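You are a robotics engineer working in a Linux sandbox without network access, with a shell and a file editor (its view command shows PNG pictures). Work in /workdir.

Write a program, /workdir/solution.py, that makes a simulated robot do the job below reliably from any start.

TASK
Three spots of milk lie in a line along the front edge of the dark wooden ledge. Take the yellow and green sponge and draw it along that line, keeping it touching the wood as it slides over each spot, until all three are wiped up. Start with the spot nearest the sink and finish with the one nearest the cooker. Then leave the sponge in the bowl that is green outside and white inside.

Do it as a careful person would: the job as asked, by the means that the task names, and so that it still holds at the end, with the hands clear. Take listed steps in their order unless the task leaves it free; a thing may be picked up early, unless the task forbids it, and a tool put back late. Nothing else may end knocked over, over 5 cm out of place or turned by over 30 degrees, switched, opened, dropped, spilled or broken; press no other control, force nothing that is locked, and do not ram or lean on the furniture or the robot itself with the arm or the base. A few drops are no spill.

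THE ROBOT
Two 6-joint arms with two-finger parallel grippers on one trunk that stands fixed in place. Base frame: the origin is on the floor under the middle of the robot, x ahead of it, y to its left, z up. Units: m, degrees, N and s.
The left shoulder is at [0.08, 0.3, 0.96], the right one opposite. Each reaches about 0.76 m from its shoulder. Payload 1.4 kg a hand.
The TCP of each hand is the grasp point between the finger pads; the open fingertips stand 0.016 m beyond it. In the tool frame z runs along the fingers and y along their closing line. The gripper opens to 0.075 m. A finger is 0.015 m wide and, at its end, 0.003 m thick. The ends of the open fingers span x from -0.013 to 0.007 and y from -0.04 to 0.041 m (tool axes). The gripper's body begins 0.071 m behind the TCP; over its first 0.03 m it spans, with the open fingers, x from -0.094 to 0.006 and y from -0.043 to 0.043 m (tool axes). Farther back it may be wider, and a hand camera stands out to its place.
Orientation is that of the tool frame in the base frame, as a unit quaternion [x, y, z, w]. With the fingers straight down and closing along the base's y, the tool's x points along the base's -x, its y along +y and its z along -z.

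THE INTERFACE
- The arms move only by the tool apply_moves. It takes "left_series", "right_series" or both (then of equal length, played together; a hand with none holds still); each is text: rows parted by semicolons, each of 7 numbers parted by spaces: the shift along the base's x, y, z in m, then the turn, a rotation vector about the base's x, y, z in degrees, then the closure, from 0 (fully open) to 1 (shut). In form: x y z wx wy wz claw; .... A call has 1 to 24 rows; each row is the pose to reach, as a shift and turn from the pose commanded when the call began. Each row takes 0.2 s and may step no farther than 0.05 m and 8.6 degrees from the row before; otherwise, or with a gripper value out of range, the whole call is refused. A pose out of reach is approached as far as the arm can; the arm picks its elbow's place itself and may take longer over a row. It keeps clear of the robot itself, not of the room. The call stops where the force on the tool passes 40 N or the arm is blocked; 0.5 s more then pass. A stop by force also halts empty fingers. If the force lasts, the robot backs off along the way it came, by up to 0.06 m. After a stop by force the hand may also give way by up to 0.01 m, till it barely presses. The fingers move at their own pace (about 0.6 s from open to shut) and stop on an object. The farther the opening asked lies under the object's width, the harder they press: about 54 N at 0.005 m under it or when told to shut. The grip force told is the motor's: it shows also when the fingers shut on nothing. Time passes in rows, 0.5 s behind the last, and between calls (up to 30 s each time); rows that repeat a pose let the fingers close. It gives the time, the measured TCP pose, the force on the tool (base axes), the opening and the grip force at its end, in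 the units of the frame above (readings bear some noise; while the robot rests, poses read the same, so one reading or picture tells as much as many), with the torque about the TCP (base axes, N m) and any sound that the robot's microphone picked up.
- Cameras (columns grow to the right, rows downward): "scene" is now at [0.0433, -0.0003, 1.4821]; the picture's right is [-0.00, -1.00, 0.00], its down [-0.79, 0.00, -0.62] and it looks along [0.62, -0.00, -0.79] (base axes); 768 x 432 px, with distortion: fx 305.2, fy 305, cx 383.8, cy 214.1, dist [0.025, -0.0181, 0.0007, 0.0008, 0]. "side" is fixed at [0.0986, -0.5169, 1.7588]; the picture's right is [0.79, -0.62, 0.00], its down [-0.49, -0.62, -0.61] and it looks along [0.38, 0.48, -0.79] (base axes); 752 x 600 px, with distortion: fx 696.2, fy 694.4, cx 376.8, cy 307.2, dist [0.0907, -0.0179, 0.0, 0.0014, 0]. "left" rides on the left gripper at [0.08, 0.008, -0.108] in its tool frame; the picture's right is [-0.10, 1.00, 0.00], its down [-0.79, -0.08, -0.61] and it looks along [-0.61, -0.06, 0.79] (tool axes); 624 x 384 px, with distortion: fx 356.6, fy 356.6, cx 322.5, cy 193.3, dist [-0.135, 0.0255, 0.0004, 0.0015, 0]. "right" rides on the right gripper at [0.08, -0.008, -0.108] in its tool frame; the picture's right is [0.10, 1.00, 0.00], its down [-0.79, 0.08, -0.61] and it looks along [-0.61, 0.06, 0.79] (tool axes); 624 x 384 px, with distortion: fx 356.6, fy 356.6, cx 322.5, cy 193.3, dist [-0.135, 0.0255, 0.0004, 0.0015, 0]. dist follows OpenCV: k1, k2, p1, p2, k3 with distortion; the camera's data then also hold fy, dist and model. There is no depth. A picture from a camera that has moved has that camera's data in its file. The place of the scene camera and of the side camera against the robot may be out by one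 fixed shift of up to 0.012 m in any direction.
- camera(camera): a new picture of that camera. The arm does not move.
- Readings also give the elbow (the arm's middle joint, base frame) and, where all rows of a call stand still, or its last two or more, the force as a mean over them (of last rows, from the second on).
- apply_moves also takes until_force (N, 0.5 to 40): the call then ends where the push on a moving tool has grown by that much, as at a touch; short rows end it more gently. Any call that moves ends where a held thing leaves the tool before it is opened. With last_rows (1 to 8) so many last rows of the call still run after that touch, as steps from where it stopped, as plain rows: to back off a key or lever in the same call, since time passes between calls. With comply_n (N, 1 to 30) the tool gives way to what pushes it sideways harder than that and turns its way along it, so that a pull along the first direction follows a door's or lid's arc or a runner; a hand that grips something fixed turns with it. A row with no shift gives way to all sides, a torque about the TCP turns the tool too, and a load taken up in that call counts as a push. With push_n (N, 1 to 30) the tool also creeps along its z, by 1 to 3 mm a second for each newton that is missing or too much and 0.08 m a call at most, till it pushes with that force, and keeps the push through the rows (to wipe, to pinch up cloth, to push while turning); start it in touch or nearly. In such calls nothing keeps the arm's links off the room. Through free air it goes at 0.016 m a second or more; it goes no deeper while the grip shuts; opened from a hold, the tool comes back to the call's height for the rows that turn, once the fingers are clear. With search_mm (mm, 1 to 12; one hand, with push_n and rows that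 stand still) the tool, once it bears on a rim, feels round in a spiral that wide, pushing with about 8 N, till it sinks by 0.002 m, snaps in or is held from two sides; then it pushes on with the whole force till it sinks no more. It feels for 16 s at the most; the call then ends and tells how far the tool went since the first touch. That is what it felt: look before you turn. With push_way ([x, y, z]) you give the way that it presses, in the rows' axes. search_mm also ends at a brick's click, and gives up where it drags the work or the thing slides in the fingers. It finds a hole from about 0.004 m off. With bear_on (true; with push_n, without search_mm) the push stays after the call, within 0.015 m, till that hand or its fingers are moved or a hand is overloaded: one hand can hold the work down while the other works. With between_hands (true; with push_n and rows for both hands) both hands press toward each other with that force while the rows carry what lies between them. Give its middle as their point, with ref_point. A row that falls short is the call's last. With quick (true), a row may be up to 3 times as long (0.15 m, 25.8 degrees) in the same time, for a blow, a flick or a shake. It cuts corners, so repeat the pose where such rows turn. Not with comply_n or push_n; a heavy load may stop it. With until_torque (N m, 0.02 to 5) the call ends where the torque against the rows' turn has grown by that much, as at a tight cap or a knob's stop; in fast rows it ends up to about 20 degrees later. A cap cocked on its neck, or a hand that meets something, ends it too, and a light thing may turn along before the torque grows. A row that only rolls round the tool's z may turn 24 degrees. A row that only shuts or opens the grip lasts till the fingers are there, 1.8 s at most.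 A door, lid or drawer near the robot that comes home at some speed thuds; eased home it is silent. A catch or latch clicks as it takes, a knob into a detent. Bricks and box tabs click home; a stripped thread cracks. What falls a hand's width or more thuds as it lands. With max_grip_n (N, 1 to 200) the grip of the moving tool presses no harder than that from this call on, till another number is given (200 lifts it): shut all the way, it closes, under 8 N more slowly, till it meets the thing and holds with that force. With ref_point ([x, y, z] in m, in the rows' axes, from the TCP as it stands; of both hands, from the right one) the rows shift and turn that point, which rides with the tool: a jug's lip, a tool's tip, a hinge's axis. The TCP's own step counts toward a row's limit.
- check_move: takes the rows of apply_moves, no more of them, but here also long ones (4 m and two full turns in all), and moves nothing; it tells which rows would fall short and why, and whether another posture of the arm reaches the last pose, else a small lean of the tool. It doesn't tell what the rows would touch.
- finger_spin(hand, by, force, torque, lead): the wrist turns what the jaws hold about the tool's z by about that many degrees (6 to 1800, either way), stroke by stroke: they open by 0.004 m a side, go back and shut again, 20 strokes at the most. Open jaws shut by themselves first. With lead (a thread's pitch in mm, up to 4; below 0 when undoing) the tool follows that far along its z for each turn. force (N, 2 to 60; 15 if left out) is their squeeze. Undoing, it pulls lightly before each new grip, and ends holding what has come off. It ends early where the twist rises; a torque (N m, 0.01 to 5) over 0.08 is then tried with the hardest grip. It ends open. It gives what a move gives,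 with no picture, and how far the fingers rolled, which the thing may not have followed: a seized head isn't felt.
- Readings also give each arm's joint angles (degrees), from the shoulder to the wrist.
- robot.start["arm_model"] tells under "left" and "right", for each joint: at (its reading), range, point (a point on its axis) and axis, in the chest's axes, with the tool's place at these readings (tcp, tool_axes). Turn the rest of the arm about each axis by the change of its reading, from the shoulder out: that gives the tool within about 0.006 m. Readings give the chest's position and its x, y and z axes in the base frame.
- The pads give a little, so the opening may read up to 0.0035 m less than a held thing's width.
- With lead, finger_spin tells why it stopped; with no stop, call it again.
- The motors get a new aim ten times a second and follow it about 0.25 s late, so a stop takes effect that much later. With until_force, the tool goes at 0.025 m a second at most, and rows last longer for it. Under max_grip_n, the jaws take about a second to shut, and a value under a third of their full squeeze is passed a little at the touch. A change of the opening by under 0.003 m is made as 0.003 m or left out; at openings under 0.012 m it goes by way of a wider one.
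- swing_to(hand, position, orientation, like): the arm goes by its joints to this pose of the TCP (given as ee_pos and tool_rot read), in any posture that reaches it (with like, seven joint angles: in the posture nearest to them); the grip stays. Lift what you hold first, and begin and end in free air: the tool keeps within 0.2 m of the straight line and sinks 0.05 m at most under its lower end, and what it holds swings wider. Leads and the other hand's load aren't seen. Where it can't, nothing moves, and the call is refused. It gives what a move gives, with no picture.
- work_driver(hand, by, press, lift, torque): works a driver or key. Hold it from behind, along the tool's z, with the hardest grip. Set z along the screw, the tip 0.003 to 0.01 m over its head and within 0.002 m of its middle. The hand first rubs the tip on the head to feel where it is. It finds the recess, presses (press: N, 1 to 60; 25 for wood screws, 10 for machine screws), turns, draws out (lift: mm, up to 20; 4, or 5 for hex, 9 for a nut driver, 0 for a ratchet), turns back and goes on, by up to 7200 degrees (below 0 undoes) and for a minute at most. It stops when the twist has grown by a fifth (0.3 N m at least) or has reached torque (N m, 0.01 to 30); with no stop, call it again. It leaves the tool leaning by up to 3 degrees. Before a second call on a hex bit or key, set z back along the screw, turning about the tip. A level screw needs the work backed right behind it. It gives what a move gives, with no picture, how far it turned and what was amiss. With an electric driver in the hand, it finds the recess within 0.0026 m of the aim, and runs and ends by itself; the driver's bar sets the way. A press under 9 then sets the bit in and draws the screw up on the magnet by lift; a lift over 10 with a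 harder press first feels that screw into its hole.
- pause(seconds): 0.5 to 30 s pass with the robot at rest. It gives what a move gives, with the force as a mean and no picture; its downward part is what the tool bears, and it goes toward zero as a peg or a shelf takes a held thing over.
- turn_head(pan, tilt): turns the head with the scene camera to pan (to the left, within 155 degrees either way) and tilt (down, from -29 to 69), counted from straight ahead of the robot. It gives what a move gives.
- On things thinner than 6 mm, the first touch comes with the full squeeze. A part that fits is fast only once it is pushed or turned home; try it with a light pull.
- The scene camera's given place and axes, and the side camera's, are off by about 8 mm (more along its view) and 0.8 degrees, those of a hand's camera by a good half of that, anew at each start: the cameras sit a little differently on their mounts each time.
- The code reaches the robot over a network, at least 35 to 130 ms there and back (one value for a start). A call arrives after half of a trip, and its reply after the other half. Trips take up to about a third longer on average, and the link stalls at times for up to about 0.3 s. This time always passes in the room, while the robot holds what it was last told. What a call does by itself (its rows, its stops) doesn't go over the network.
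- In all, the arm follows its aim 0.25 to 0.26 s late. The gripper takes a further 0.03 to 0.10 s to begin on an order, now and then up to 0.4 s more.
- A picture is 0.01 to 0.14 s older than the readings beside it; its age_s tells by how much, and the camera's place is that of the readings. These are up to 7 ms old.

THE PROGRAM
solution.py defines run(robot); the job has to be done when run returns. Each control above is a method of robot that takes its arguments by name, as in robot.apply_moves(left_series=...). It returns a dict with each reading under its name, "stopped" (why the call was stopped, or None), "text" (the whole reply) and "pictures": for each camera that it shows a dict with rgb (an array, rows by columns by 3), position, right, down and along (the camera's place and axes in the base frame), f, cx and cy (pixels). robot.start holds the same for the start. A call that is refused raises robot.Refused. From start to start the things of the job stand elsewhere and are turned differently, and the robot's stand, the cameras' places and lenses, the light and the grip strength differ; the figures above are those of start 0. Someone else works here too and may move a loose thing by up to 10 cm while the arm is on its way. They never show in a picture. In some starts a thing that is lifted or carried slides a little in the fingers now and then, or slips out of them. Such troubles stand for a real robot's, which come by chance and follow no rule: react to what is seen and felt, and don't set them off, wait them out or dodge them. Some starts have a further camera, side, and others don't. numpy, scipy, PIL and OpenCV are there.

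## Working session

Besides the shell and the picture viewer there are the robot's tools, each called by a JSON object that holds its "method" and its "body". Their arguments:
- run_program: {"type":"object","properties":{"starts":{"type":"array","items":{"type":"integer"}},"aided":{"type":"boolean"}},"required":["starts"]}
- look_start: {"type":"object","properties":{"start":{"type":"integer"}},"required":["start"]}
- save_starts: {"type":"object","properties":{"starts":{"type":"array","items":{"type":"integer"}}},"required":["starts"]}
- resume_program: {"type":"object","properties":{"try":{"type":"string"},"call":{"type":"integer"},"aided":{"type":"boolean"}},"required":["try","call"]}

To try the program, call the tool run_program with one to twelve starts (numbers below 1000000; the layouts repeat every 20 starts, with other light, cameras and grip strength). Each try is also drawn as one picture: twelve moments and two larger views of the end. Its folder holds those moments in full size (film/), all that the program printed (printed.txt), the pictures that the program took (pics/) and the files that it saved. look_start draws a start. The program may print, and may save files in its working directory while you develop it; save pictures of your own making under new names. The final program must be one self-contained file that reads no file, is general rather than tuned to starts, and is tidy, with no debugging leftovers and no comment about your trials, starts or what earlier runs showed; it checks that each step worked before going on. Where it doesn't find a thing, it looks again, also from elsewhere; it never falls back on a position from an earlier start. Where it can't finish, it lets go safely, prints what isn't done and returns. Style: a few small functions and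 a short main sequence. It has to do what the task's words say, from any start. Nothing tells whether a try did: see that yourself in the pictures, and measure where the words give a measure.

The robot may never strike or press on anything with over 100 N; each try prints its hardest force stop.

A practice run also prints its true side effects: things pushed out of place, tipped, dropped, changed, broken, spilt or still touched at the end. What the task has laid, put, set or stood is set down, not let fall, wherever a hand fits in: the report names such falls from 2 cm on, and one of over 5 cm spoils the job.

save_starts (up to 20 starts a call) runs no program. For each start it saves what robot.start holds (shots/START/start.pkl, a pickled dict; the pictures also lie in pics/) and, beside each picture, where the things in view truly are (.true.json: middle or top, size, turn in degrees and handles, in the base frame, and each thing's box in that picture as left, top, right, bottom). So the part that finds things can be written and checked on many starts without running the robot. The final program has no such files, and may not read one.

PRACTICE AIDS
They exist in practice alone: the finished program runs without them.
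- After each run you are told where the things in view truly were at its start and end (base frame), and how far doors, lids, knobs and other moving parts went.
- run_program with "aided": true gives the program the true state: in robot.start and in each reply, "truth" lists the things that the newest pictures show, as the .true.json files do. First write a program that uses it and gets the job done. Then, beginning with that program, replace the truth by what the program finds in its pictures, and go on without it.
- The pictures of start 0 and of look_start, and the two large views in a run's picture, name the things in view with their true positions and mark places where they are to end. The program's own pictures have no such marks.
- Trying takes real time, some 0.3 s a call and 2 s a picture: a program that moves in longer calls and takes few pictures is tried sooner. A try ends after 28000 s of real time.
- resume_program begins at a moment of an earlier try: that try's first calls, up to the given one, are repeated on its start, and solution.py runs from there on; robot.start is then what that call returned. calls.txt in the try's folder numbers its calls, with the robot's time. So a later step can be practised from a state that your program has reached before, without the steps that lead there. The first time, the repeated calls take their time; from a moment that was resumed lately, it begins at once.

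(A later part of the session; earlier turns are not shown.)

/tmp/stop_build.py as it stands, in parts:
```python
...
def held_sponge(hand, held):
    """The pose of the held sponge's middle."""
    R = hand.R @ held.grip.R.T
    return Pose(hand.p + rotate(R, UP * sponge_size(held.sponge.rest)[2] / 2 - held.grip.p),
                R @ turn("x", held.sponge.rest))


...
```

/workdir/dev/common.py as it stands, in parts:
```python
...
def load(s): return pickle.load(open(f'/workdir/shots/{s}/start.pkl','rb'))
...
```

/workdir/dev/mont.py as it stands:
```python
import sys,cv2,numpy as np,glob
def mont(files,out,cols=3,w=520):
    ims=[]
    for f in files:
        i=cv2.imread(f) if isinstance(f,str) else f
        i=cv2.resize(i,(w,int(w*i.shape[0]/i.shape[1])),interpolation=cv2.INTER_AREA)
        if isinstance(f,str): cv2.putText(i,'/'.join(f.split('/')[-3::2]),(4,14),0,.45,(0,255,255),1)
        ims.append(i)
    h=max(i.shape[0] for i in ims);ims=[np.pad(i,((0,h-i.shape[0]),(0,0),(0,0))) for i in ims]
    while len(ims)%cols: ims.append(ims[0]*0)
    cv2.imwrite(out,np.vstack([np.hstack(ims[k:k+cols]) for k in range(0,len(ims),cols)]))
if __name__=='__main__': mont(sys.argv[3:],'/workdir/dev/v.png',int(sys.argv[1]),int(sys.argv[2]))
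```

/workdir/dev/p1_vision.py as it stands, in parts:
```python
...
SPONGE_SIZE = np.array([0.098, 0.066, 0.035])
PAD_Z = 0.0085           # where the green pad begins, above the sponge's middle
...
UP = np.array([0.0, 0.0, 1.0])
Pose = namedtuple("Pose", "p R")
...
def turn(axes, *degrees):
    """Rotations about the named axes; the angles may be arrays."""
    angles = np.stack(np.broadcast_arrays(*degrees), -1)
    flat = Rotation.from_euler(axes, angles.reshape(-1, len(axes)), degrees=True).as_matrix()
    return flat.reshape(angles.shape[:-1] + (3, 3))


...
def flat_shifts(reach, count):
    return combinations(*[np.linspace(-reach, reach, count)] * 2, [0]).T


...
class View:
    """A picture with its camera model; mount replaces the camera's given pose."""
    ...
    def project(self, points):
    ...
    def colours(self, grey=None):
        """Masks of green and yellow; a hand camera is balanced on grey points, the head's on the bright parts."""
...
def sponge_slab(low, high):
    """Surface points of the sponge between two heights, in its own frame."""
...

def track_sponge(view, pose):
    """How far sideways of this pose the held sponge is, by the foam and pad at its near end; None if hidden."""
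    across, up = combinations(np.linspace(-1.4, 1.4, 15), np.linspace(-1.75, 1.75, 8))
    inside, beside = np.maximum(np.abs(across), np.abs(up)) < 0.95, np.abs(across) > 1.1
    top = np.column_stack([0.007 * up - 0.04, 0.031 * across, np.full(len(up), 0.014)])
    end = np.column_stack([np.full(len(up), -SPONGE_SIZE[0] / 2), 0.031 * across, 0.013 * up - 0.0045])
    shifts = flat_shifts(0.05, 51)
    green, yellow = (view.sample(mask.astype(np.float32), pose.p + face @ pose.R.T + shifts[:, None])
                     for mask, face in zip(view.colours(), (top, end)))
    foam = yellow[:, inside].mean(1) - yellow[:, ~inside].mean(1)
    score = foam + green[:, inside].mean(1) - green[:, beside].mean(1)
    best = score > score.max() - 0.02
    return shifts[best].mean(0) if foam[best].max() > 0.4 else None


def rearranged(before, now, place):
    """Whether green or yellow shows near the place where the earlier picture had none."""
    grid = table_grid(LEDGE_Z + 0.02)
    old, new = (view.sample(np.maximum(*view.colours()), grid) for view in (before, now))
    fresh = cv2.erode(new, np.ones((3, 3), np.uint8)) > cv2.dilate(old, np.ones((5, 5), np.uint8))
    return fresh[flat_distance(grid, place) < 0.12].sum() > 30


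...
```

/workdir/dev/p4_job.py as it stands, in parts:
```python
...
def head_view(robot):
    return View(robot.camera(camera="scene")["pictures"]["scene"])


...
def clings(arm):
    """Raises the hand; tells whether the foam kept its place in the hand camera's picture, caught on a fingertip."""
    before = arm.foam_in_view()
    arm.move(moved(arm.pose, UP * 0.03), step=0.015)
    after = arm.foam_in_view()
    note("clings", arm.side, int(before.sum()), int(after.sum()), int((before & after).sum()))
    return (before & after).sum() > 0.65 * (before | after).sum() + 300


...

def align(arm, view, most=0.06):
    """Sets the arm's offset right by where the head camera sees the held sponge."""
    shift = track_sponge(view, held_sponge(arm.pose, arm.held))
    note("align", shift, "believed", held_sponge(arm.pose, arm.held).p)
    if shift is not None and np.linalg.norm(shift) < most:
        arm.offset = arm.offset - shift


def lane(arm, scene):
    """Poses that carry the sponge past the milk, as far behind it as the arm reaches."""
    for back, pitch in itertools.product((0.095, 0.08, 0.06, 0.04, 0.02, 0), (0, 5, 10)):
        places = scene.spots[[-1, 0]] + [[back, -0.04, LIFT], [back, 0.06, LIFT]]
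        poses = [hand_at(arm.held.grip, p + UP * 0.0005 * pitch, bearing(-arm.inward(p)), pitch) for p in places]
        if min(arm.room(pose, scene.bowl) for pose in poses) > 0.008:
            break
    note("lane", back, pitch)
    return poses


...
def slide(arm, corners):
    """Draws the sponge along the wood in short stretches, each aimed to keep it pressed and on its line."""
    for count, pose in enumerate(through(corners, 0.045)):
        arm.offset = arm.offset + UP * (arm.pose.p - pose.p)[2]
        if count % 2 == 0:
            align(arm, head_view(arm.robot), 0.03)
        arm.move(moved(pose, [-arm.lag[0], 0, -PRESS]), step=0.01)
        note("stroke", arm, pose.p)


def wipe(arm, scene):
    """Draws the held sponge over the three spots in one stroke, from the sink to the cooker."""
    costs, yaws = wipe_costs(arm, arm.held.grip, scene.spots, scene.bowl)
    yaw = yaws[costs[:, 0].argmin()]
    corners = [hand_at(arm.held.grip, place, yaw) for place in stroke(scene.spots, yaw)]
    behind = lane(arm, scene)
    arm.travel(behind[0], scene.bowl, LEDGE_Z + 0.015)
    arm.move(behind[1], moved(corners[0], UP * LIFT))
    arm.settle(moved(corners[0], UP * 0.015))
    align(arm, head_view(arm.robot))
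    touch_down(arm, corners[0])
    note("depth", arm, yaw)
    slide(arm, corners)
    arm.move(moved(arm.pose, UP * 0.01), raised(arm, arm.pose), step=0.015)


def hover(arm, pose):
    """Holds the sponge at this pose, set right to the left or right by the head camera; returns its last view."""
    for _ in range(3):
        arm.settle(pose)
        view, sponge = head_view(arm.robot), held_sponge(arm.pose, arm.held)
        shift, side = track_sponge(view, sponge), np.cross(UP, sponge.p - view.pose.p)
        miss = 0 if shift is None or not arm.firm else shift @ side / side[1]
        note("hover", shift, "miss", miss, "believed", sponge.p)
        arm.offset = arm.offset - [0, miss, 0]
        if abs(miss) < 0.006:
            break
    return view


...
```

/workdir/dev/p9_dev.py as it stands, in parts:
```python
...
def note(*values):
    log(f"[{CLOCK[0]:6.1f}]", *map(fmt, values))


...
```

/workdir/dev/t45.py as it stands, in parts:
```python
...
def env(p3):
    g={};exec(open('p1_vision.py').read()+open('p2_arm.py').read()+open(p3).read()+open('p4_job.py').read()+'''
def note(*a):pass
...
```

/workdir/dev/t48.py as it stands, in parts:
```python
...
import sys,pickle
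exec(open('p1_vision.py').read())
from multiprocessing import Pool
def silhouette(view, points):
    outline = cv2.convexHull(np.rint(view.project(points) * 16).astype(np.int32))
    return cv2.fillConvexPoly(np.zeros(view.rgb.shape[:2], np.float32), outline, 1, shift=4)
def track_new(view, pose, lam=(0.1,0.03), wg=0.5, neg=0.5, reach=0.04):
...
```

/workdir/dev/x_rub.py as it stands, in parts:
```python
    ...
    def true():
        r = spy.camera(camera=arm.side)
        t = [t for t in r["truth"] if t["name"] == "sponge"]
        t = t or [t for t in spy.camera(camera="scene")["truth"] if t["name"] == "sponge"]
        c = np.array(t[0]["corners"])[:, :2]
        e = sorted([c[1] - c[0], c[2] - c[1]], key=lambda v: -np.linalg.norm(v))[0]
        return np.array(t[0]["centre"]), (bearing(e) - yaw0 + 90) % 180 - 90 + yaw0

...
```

```bash
cd /workdir/dev; cat > t49.py <<'E'
import pickle,numpy as np,re,collections
D=pickle.load(open('track.pkl','rb'));O=pickle.load(open('trackres.pkl','rb'))
for n,d in enumerate(D):
    e=O[n,0,:3,:2]*1000
    if d['kind']!='hover' and np.abs(e[:,0]).max()>15: print(n,d['run'],d['kind'],'yaw',d['yaw'],'prior',e[0].round(0),'old',e[1].round(0),int(O[n,0,1,2]),'new',e[2].round(0),(d['grip'] or '')[4:44])
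c=collections.Counter()
for n,d in enumerate(D):
    if d['kind']=='first':
        v=np.array(re.findall(r'-?\d+\.?\d*',d['grip'].split('yaw')[0]),float);c[(v[1],round(v[3],3),round(d['yaw']/10))]+=1
print(sorted((tuple(map(float,k)),v) for k,v in c.items()))
E
python t49.py | cut -c1-1500
```

```text
207 017_start77 first yaw 0.0 prior [-17. -10.] old [ 3. -7.] 1 new [5. 6.] [-0. 38.  0.] p=[-0.004   0.      0.0239
361 025_start1010 first yaw 1.0 prior [-29.  11.] old [-28.  -9.] 1 new [-29.   7.] [-0. 34.  0.] p=[-0.004   0.      0.0242
362 025_start1010 stroke yaw 1.0 prior [-27.  -9.] old [-27.  -8.] 1 new [-25.   5.] [-0. 34.  0.] p=[-0.004   0.      0.0242
363 025_start1010 stroke yaw -3.0 prior [-24. -15.] old [-26. -10.] 1 new [-26.   3.] [-0. 34.  0.] p=[-0.004   0.      0.0242
364 025_start1010 stroke yaw -2.0 prior [-24.  -7.] old [-26.  -5.] 1 new [-26.   3.] [-0. 34.  0.] p=[-0.004   0.      0.0242
365 025_start1010 stroke yaw -1.0 prior [-24.  -4.] old [-26.  -2.] 1 new [-24.   4.] [-0. 34.  0.] p=[-0.004   0.      0.0242
366 025_start1010 stroke yaw -2.0 prior [-27.  -2.] old [-26.  -3.] 1 new [-25.   6.] [-0. 34.  0.] p=[-0.004   0.      0.0242
414 025_start90 first yaw 0.0 prior [-30.   7.] old [-35. -12.] 1 new [-34.   1.] [-0. 38.  0.] p=[-0.004   0.      0.0239
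415 025_start90 stroke yaw -1.0 prior [-35. -11.] old [-35. -15.] 1 new [-35.  -1.] [-0. 38.  0.] p=[-0.004   0.      0.0239
416 025_start90 stroke yaw -4.0 prior [-34. -20.] old [-34. -14.] 1 new [-32.  -2.] [-0. 38.  0.] p=[-0.004   0.      0.0239
417 025_start90 stroke yaw -4.0 prior [-33. -12.] old [-33. -12.] 1 new [-31.   1.] [-0. 38.  0.] p=[-0.004   0.      0.0239
418 025_start90 stroke yaw -3.0 prior [-32.  -8.] old [-32.  -8.] 1 new [-30.   2.] [-0. 38.  0.] p=[-0.004   0.      0.0239
419 025_start90 stroke yaw -3.0 prior [-33.  -8.] old [-29. -10.] 1 new [-27.  -2.] [-0. 38.  0.] p=[-0.004   0.      0.0239
849 047_start216 stroke yaw -20.0 prior [ 31. -33.] old [ 62. -41.] 1 new [11.  1.] [-0. 45.  0.] p=[-0.024   0.      0.0233
850 047_start216 stroke yaw -19.0 prior [ 29. -34.] old [ 60. -46.] 1 new [7. 2.] [-0. 45.  0.] p=[-0.024   0.      0.0233
851 047_start216 stroke yaw -19.0 prior [ 30. -30.] old [ 30. -30.] 0 new [8. 2.] [-0. 45.  0.] p=[-0.024   0.      0.0233
852 047_start216 stroke yaw -19.0 prior [ 30. -27.] old [-1. -9.] 1 new [6. 5.] [-0. 45.  0.] p=[-0.024   0.      0.0233
853 047_start216 stroke yaw -19.0 prior [ 31. -24.] old [ 2. -4.] 1 new [5. 4.] [-0. 45.  0.] p=[-0.024   0.      0.0233
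854 047_start216 stroke yaw -19.0 prior [ 31. -22.] old [-2. -8.] 1 new [3. 0.] [-0. 45.  0.] p=[-0.024   0.      0.0233
[((30.0, -0.004, -2.0), 3), ((30.0, -0.004, -1.0), 4), ((30.0, -0.004, 0.0), 21), ((34.0, -0.004, 0.0), 17), ((38.0, -0.004, -4.0), 1), ((38.0, -0.004, -3.0), 1), ((38.0, -0.004, -1.0), 11), ((38.0, -0.004, 0.0), 25), ((42.0, -0.014, -3.0), 1), ((42.0, -0.014, 0.0), 2), ((42.0, -0.004, -3.0), 5), ((42.0, -0.004, -1.0), 1), ((42.0, -0.004, 0.0), 20), ((45.0, -0.024, -2.0), 1), ((45.0, -0.024, -1.0), 1), ((45.0, -0.014, -2.0), 2), ((45.0, -0.014, -1.0), 1), ((45.0, -0.014, 0.0), 1), ((45.0, -0.004, -3.0), 1), ((45.0, -0.004, -2.0), 3), ((45.0, -0.004, 0.0), 4)]
```

```bash
cd /workdir/dev; cat > t50.py <<'E'
import pickle,sys
exec(open('p1_vision.py').read())
src=open('t48.py').read();exec(src[src.index('def silhouette'):src.index("D=pickle")])
from mont import mont
D=pickle.load(open('track.pkl','rb'));ims=[]
F=[n for n,d in enumerate(D) if d['kind']=='first' and d['rest']==0];H=[n for n,d in enumerate(D) if d['kind']=='hover' and d['rest']==0]
for n in F[5::23]+[848]+H[10::35]:
    d=D[n];view=View(d['pic']);R=turn('ZY',d['yaw'],-d['pitch']);s,_=track_new(view,Pose(d['bel'],R));true=d['true']+d['off']
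    u=view.project(true).astype(int);K=6;G,Y=view.colours();cut=lambda m:cv2.resize(m[u[1]-30:u[1]+30,u[0]-42:u[0]+42],None,fx=K,fy=K,interpolation=cv2.INTER_NEAREST)
    im=cut(np.ascontiguousarray(d['pic']['rgb'][...,::-1]))
    for m,c in ((G,(255,128,0)),(Y,(255,0,255))): cv2.drawContours(im,cv2.findContours(cut(m),cv2.RETR_LIST,cv2.CHAIN_APPROX_NONE)[0],-1,c,1)
    for p,c in ((true,(255,255,255)),(d['bel']+s,(0,0,255))):
        for z in ((-.0175,.0175),(PAD_Z,.0175)):
            q=(view.project(sponge_slab(*z)@R.T+p)-u+[42.5,30.5])*K
            cv2.polylines(im,[cv2.convexHull(q.astype(np.int32))],True,c,1)
    ims.append(im)
mont(ims,'v.png',3,500)
E
python t50.py
```

```text
(no output)
```

View /workdir/dev/v.png

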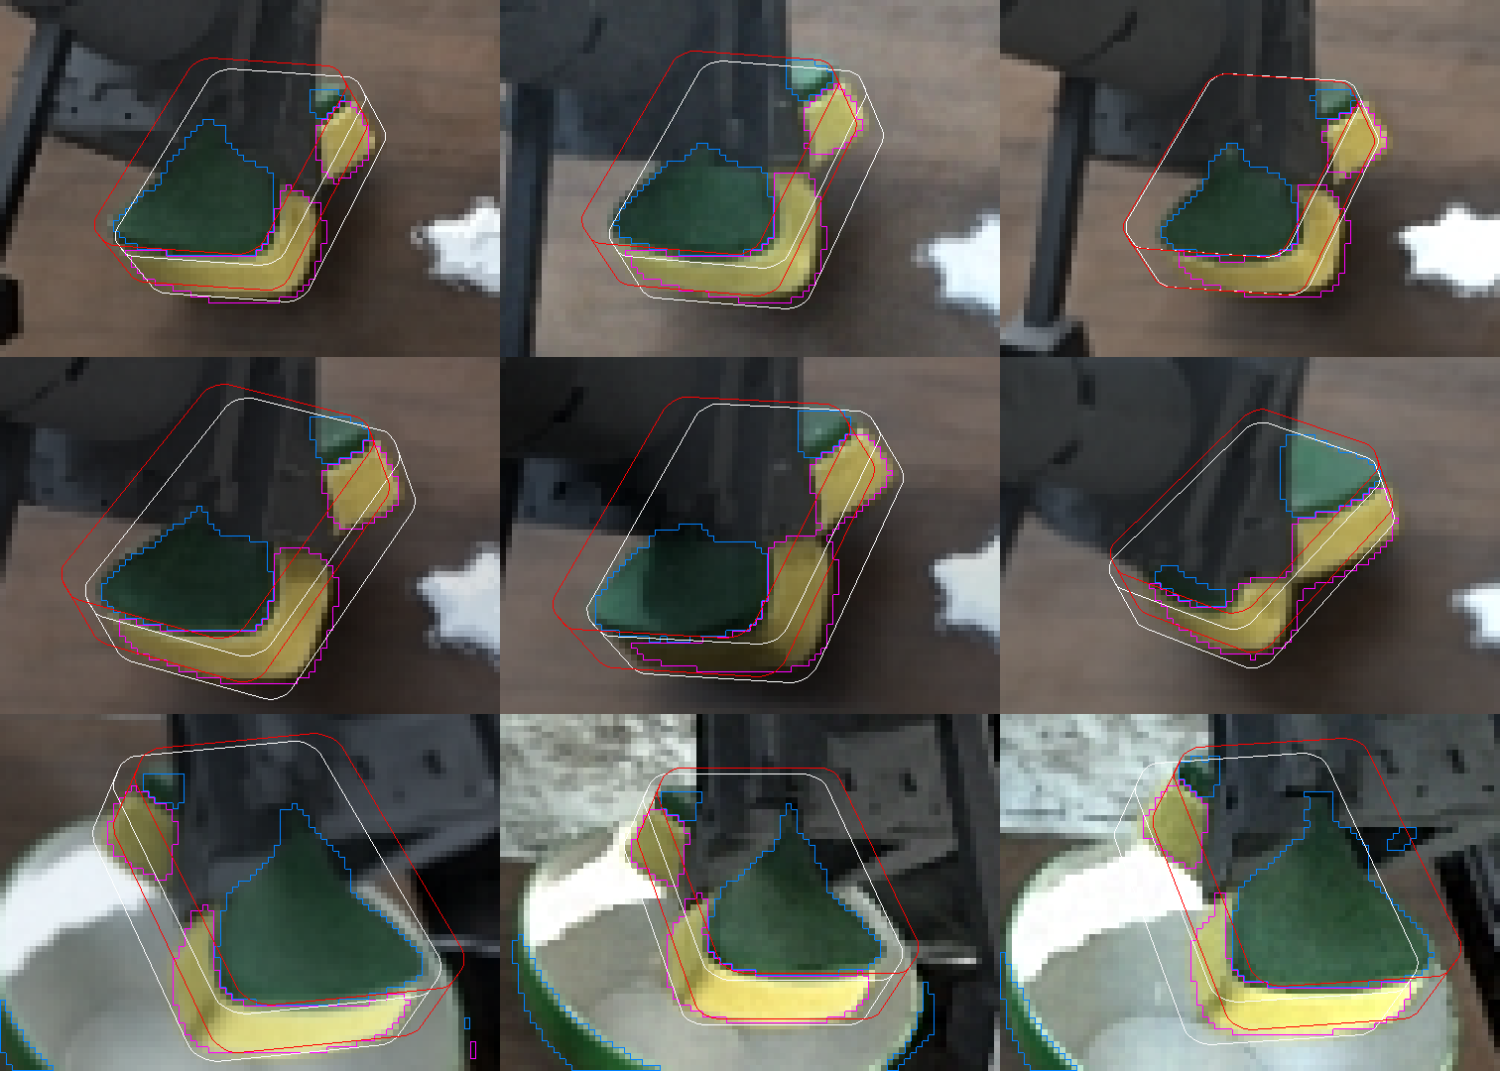

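```bash
cd /workdir/dev; cat > t48.py <<'E'
# old and new tracker on the logged pictures
import sys,pickle
exec(open('p1_vision.py').read())
cv2.setNumThreads(1)
from multiprocessing import Pool
def silhouette(view, points):
    outline = cv2.convexHull(np.rint(view.project(points) * 16).astype(np.int32))
    return cv2.fillConvexPoly(np.zeros(view.rgb.shape[:2], np.float32), outline, 1, shift=4)
def track_new(view, pose, lam=(0.1,0.03), wg=1, neg=0.5, narrow=0.75, reach=0.04):
    half = SPONGE_SIZE[2] / 2
    squeezed = pose.R * np.where(np.abs(pose.R[2]) < 0.7, [1, narrow, narrow], 1)
    whole, pad, foam = (silhouette(view, sponge_slab(*z) @ squeezed.T + pose.p) for z in ((-half, half), (PAD_Z, half), (-half, PAD_Z)))
    pad = pad if (view.pose.p - pose.p) @ pose.R[:, 2] > PAD_Z else whole * (1 - foam)
    rows, columns = np.nonzero(whole)
    shifts = flat_shifts(reach, 41)
    steps = (view.project(pose.p + shifts) - view.project(pose.p)).astype(np.float32)
    green, yellow = (cv2.remap(m.astype(np.float32), columns.astype(np.float32) + steps[:, :1], rows.astype(np.float32) + steps[:, 1:], cv2.INTER_LINEAR) for m in view.colours())
    on_pad = pad[rows, columns]
    score = yellow @ (1 - on_pad - neg * on_pad) + wg * green @ (on_pad - neg * (1 - on_pad))
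    score = score / len(rows)
    best = (score - (shifts[:, :2] * 1000) ** 2 @ np.array(lam) / 1500).argmax()
    return shifts[best], score[best]
D=pickle.load(open('track.pkl','rb'))
D=[d for n,d in enumerate(D) if d['run'] not in('025_start1010','025_start90') and (d['kind']!='stroke' or n%4==0 or d['run']=='047_start216')]
V=[dict(),dict(narrow=.65),dict(neg=0),dict(neg=0,narrow=.85)]
def one(n):
    d=D[n];rng=np.random.default_rng(n);view=View(d['pic']);c=view.colours();view.colours=lambda:c;true=d['true']+d['off'];out=[]
    yaw=d['yaw']
    R=turn('ZY',yaw,-d['pitch'])
    rests=[0] if d['rest']==0 else [90,-90]
    if d['rest']:
        rests=[max(rests,key=lambda r:track_new(view,Pose(true,R@turn('x',r)))[1])]
    for k in range(2):
        bel=d['bel'] if k==0 else np.r_[true[:2]+rng.normal(size=2)*[.01,.014],d['bel'][2]]
        pose=Pose(bel,R@turn('x',rests[0]));s=track_sponge(view,pose)
        row=[np.r_[(bel-true)[:2],1] ,np.r_[((bel+s)-true)[:2],1] if s is not None else np.r_[(bel-true)[:2],0]]
        for v in V:
            s,sc=track_new(view,pose,**v);row.append(np.r_[(bel+s-true)[:2],sc])
        if d['kind']=='hover':
            side=np.cross(UP,true-view.pose.p)[:2]
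            row=[np.r_[0,r[:2]@side/side[1],r[2]] for r in row]
        out.append(row)
    return out
O=np.array(Pool(2).map(one,range(len(D))))
kind=np.array([d['kind'] for d in D]);rest=np.array([d['rest'] for d in D])
for name,sel in (('first',(kind=='first')&(rest==0)),('stroke',(kind=='stroke')&(rest==0)),('hover',(kind=='hover')&(rest==0)),('side',rest!=0)):
    print(name,sel.sum())
    for j,n in enumerate(['prior','old']+[str(v) for v in V]):
        s=''
        for k in range(2):
            e=O[sel,k,j,:2]*1000;s+=f' | mean {e.mean(0).round(1)} sd {e.std(0).round(1)} max {np.abs(e).max(0).round(0)}'
        print(f'  {n:26s}',s,'minscore',O[sel,0,j,2].min().round(2))
E
time OMP_NUM_THREADS=1 OPENBLAS_NUM_THREADS=1 python t48.py
```

```text
first 116
  prior                       | mean [1.2 3.5] sd [ 4.6 12.4] max [17. 27.] | mean [0.1 1.1] sd [ 9.7 14.5] max [29. 42.] minscore 1.0
  old                         | mean [-0.1 -1.9] sd [5.  7.1] max [12. 17.] | mean [ 0.3 -2.2] sd [7.5 7.9] max [59. 43.] minscore 0.0
  {}                          | mean [0.1 2.1] sd [5.4 6.5] max [12. 23.] | mean [0.2 2.3] sd [5.4 6.6] max [13. 21.] minscore 0.42
  {'narrow': 0.65}            | mean [-0.3  0.1] sd [5.3 6.6] max [12. 19.] | mean [-0.2  0.1] sd [5.4 6.4] max [13. 19.] minscore 0.45
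  {'neg': 0}                  | mean [-0.3  1.3] sd [5.2 6.5] max [12. 21.] | mean [-0.3  1.2] sd [5.2 6.6] max [13. 21.] minscore 0.44
  {'neg': 0, 'narrow': 0.85}  | mean [0.2 3.2] sd [5.3 6.1] max [12. 23.] | mean [0.3 3.2] sd [5.3 6.2] max [13. 21.] minscore 0.4
stroke 160
  prior                       | mean [ 2.6 -2.4] sd [6.8 8.5] max [31. 34.] | mean [ 0.4 -0.5] sd [ 9.5 14.3] max [24. 43.] minscore 1.0
  old                         | mean [ 1.7 -2.9] sd [7.9 7.2] max [62. 46.] | mean [ 1.4 -2.9] sd [6.7 6.9] max [53. 47.] minscore 0.0
  {}                          | mean [ 1.6 -0.7] sd [3.5 4.8] max [ 9. 16.] | mean [ 1.4 -0.7] sd [3.6 4.8] max [10. 17.] minscore 0.17
  {'narrow': 0.65}            | mean [ 0.9 -3.4] sd [3.8 4.9] max [ 9. 12.] | mean [ 0.8 -3.3] sd [3.8 4.9] max [ 9. 14.] minscore 0.17
  {'neg': 0}                  | mean [ 0.8 -1.2] sd [3.6 4.8] max [ 9. 14.] | mean [ 0.8 -1.2] sd [3.5 4.8] max [ 9. 15.] minscore 0.18
  {'neg': 0, 'narrow': 0.85}  | mean [1.5 0.9] sd [3.4 4.6] max [ 9. 16.] | mean [1.5 0.9] sd [3.5 4.6] max [10. 17.] minscore 0.17
hover 99
  prior                       | mean [ 0.  -0.4] sd [0.  4.9] max [ 0. 11.] | mean [0.  0.7] sd [ 0.  14.9] max [ 0. 48.] minscore 1.0
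  old                         | mean [0. 2.] sd [0.  4.4] max [0. 9.] | mean [0.  2.3] sd [0.  4.3] max [0. 9.] minscore 0.0
  {}                          | mean [ 0.  -0.6] sd [0.  3.8] max [ 0. 11.] | mean [ 0.  -0.6] sd [0.  3.8] max [ 0. 11.] minscore 0.37
  {'narrow': 0.65}            | mean [0.  1.2] sd [0.  3.9] max [0. 9.] | mean [0.  1.2] sd [0.  3.9] max [ 0. 10.] minscore 0.38
  {'neg': 0}                  | mean [ 0.  -0.1] sd [0.  3.8] max [0. 9.] | mean [ 0.  -0.1] sd [0.  3.8] max [0. 9.] minscore 0.39
  {'neg': 0, 'narrow': 0.85}  | mean [ 0.  -1.5] sd [0.  3.7] max [ 0. 11.] | mean [ 0.  -1.5] sd [0.  3.7] max [ 0. 11.] minscore 0.36
side 25
  prior                       | mean [2.3 4.6] sd [4.5 6.8] max [15. 20.] | mean [-0.4 -3.2] sd [ 6.6 13. ] max [12. 34.] minscore 1.0
  old                         | mean [0.9 0.8] sd [4.1 6.4] max [12. 17.] | mean [1.1 0.8] sd [4.1 6.6] max [11. 17.] minscore 1.0
  {}                          | mean [-0.5 -1.7] sd [4.1 5.7] max [11. 13.] | mean [-2.1 -2.5] sd [4.4 5.4] max [13. 12.] minscore 0.12
  {'narrow': 0.65}            | mean [-0.8 -2.6] sd [3.5 5.6] max [ 9. 13.] | mean [-2.1 -3.3] sd [4.5 5.5] max [13. 13.] minscore 0.12
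  {'neg': 0}                  | mean [-0.6 -0.9] sd [3.8 5.8] max [10. 15.] | mean [-2.6 -1.6] sd [4.  5.3] max [13. 14.] minscore 0.12
  {'neg': 0, 'narrow': 0.85}  | mean [-0.8 -0.5] sd [3.9 5.9] max [10. 15.] | mean [-2.2 -1.2] sd [4.5 5.4] max [14. 14.] minscore 0.12
real	1m36.980s
user	2m36.100s
sys	0m26.724s
```

```bash
cd /workdir/dev; cp p1_vision.py old/p1_before_track.py; python - <<'E'
s=open('p1_vision.py').read()
old=s[s.index('def track_sponge(view, pose):'):s.index('def rearranged(')]
new='''def track_sponge(view, pose):
    """The least level shift of this pose that explains what the hand lets show of the held sponge."""
    def silhouette(low, high):
        corners = view.project(sponge_slab(low, high) @ pinched.T + pose.p) - middle + 45
        return cv2.fillConvexPoly(np.zeros((91, 91), np.float32), cv2.convexHull(np.rint(corners).astype(np.int32)), 1)

    half, middle = SPONGE_SIZE[2] / 2, view.project(pose.p)
    pinched = pose.R * np.where(np.abs(pose.R[2]) < 0.7, [1, 0.75, 0.75], 1)
    whole, pad, foam = silhouette(-half, half), silhouette(PAD_Z, half), silhouette(-half, PAD_Z)
    layers = (pad, whole - pad) if (view.pose.p - pose.p) @ pose.R[:, 2] > PAD_Z else (whole - foam, foam)
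    seen = (cv2.getRectSubPix(mask.astype(np.float32), (181, 181), tuple(middle)) for mask in view.colours())
    explained = sum(cv2.matchTemplate(*pair, cv2.TM_CCORR) for pair in zip(seen, layers)) / whole.sum()
    shifts = flat_shifts(0.04, 41)
    column, row = np.rint(view.project(pose.p + shifts) - middle + 45).astype(int).clip(0, 90).T
    return shifts[(explained[row, column] - shifts ** 2 @ [67, 20, 0]).argmax()]


'''
s=s.replace(old,new);open('p1_vision.py','w').write(s)
s=open('p4_job.py').read()
old=s[s.index('def align(arm, view, most=0.06):'):s.index('def lane(')]
new='''def align(arm):
    """Sets the arm's offset right by where the head camera sees the held sponge."""
    shift = track_sponge(head_view(arm.robot), held_sponge(arm.pose, arm.held))
    note("align", shift, "believed", held_sponge(arm.pose, arm.held).p)
    arm.offset = arm.offset - shift


'''
s=s.replace(old,new)
s=s.replace("align(arm, head_view(arm.robot), 0.03)","align(arm)").replace("align(arm, head_view(arm.robot))","align(arm)")
s=s.replace("miss = 0 if shift is None or not arm.firm else shift @ side / side[1]","miss = shift @ side / side[1] if arm.firm else 0")
s=s.replace("0.65 * (before | after).sum() + 300","0.5 * (before | after).sum() + 300")
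open('p4_job.py','w').write(s)
s=open('t48.py').read()
s=s.replace("V=[dict(),dict(narrow=.65),dict(neg=0),dict(neg=0,narrow=.85)]","V=[dict(neg=0)]")
open('t48.py','w').write(s)
E
grep -n 'align\|track_sponge' p4_job.py p9_dev.py; time OMP_NUM_THREADS=1 OPENBLAS_NUM_THREADS=1 python t48.py | grep -v prior
```

```text
p4_job.py:118:def align(arm):
p4_job.py:120:    shift = track_sponge(head_view(arm.robot), held_sponge(arm.pose, arm.held))
p4_job.py:121:    note("align", shift, "believed", held_sponge(arm.pose, arm.held).p)
p4_job.py:151:            align(arm)
p4_job.py:165:    align(arm)
p4_job.py:177:        shift, side = track_sponge(view, sponge), np.cross(UP, sponge.p - view.pose.p)
first 116
  old                         | mean [-0.1  1.6] sd [5.  6.4] max [12. 21.] | mean [-0.1  1.4] sd [5.2 6.4] max [13. 21.] minscore 1.0
  {'neg': 0}                  | mean [-0.3  1.3] sd [5.2 6.5] max [12. 21.] | mean [-0.3  1.2] sd [5.2 6.6] max [13. 21.] minscore 0.44
stroke 160
  old                         | mean [ 1. -1.] sd [3.6 4.7] max [10. 14.] | mean [ 0.6 -1.1] sd [3.5 4.7] max [ 9. 15.] minscore 1.0
  {'neg': 0}                  | mean [ 0.8 -1.2] sd [3.6 4.8] max [ 9. 14.] | mean [ 0.8 -1.2] sd [3.5 4.8] max [ 9. 15.] minscore 0.18
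hover 99
  old                         | mean [ 0.  -0.1] sd [0.  3.8] max [0. 9.] | mean [ 0. -0.] sd [0.  3.8] max [0. 9.] minscore 1.0
  {'neg': 0}                  | mean [ 0.  -0.1] sd [0.  3.8] max [0. 9.] | mean [ 0.  -0.1] sd [0.  3.8] max [0. 9.] minscore 0.39
side 25
  old                         | mean [-0.5 -0.5] sd [3.5 5.8] max [ 9. 15.] | mean [-2.6 -1.7] sd [4.1 5.3] max [13. 12.] minscore 1.0
  {'neg': 0}                  | mean [-0.6 -0.9] sd [3.8 5.8] max [10. 15.] | mean [-2.6 -1.6] sd [4.  5.3] max [13. 14.] minscore 0.12
real	0m30.206s
user	0m49.239s
sys	0m6.807s
```

```bash
cd /workdir/dev; ls; wc -l p*.py; cat build.sh final.sh
```

```text
bowlres.pkl
bowls.pkl
brief.sh
build.sh
common.py
crop.py
e1.py
e2.py
final.sh
fing.py
hand.pkl
hand.png
kin.py
lib0.py
m0.png
m12.png
m16.png
m4.png
m8.png
milk.pkl
mont.py
old
ortho.png
p1_vision.py
p2_arm.py
p3_plan.py
p4_job.py
p9_dev.py
summ.py
t1.py
t10.py
t11.py
t12.py
t13.py
t14.py
t15.py
t16.py
t17.py
t18.py
t19.py
t2.py
t20.py
t21.py
t22.py
t23.py
t24.py
t25.py
t26.py
t27.py
t28.py
t29.py
t3.py
t30.py
t31.py
t32.py
t33.py
t34.py
t35.py
t36.py
t37.py
t38.py
t39.py
t4.py
t40.py
t41.py
t42.py
t43.py
t44.py
t45.py
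t46.py
t47.py
t48.py
t49.py
t5.py
t50.py
t6.py
t7.py
t8.py
t9.py
terms.pkl
track.pkl
trackres.pkl
v.png
v2.png
x_abort.py
x_bowl.py
x_cling.py
x_grip.py
x_hook.py
x_rub.py
x_stop.py
x_swing.py
  385 p1_vision.py
  199 p2_arm.py
  150 p3_plan.py
  280 p4_job.py
  131 p9_dev.py
 1145 total
#!/bin/bash
cd /workdir/dev
cat p1_vision.py p2_arm.py p3_plan.py p4_job.py p9_dev.py > ../solution.py
python -m py_compile ../solution.py && wc -l ../solution.py
#!/bin/bash
cd /workdir/dev
cat p1_vision.py p2_arm.py p3_plan.py p4_job.py | grep -v '^ *note(' > ../solution.py
python -m py_compile ../solution.py && wc -l ../solution.py
awk 'length>120{print FILENAME": "FNR" long "length}' ../solution.py
grep -n -i -E 'note|sabot|truth|pickle|open\(|debug|trial|start [0-9]' ../solution.py
python -m pyflakes ../solution.py 2>&1 | head
```

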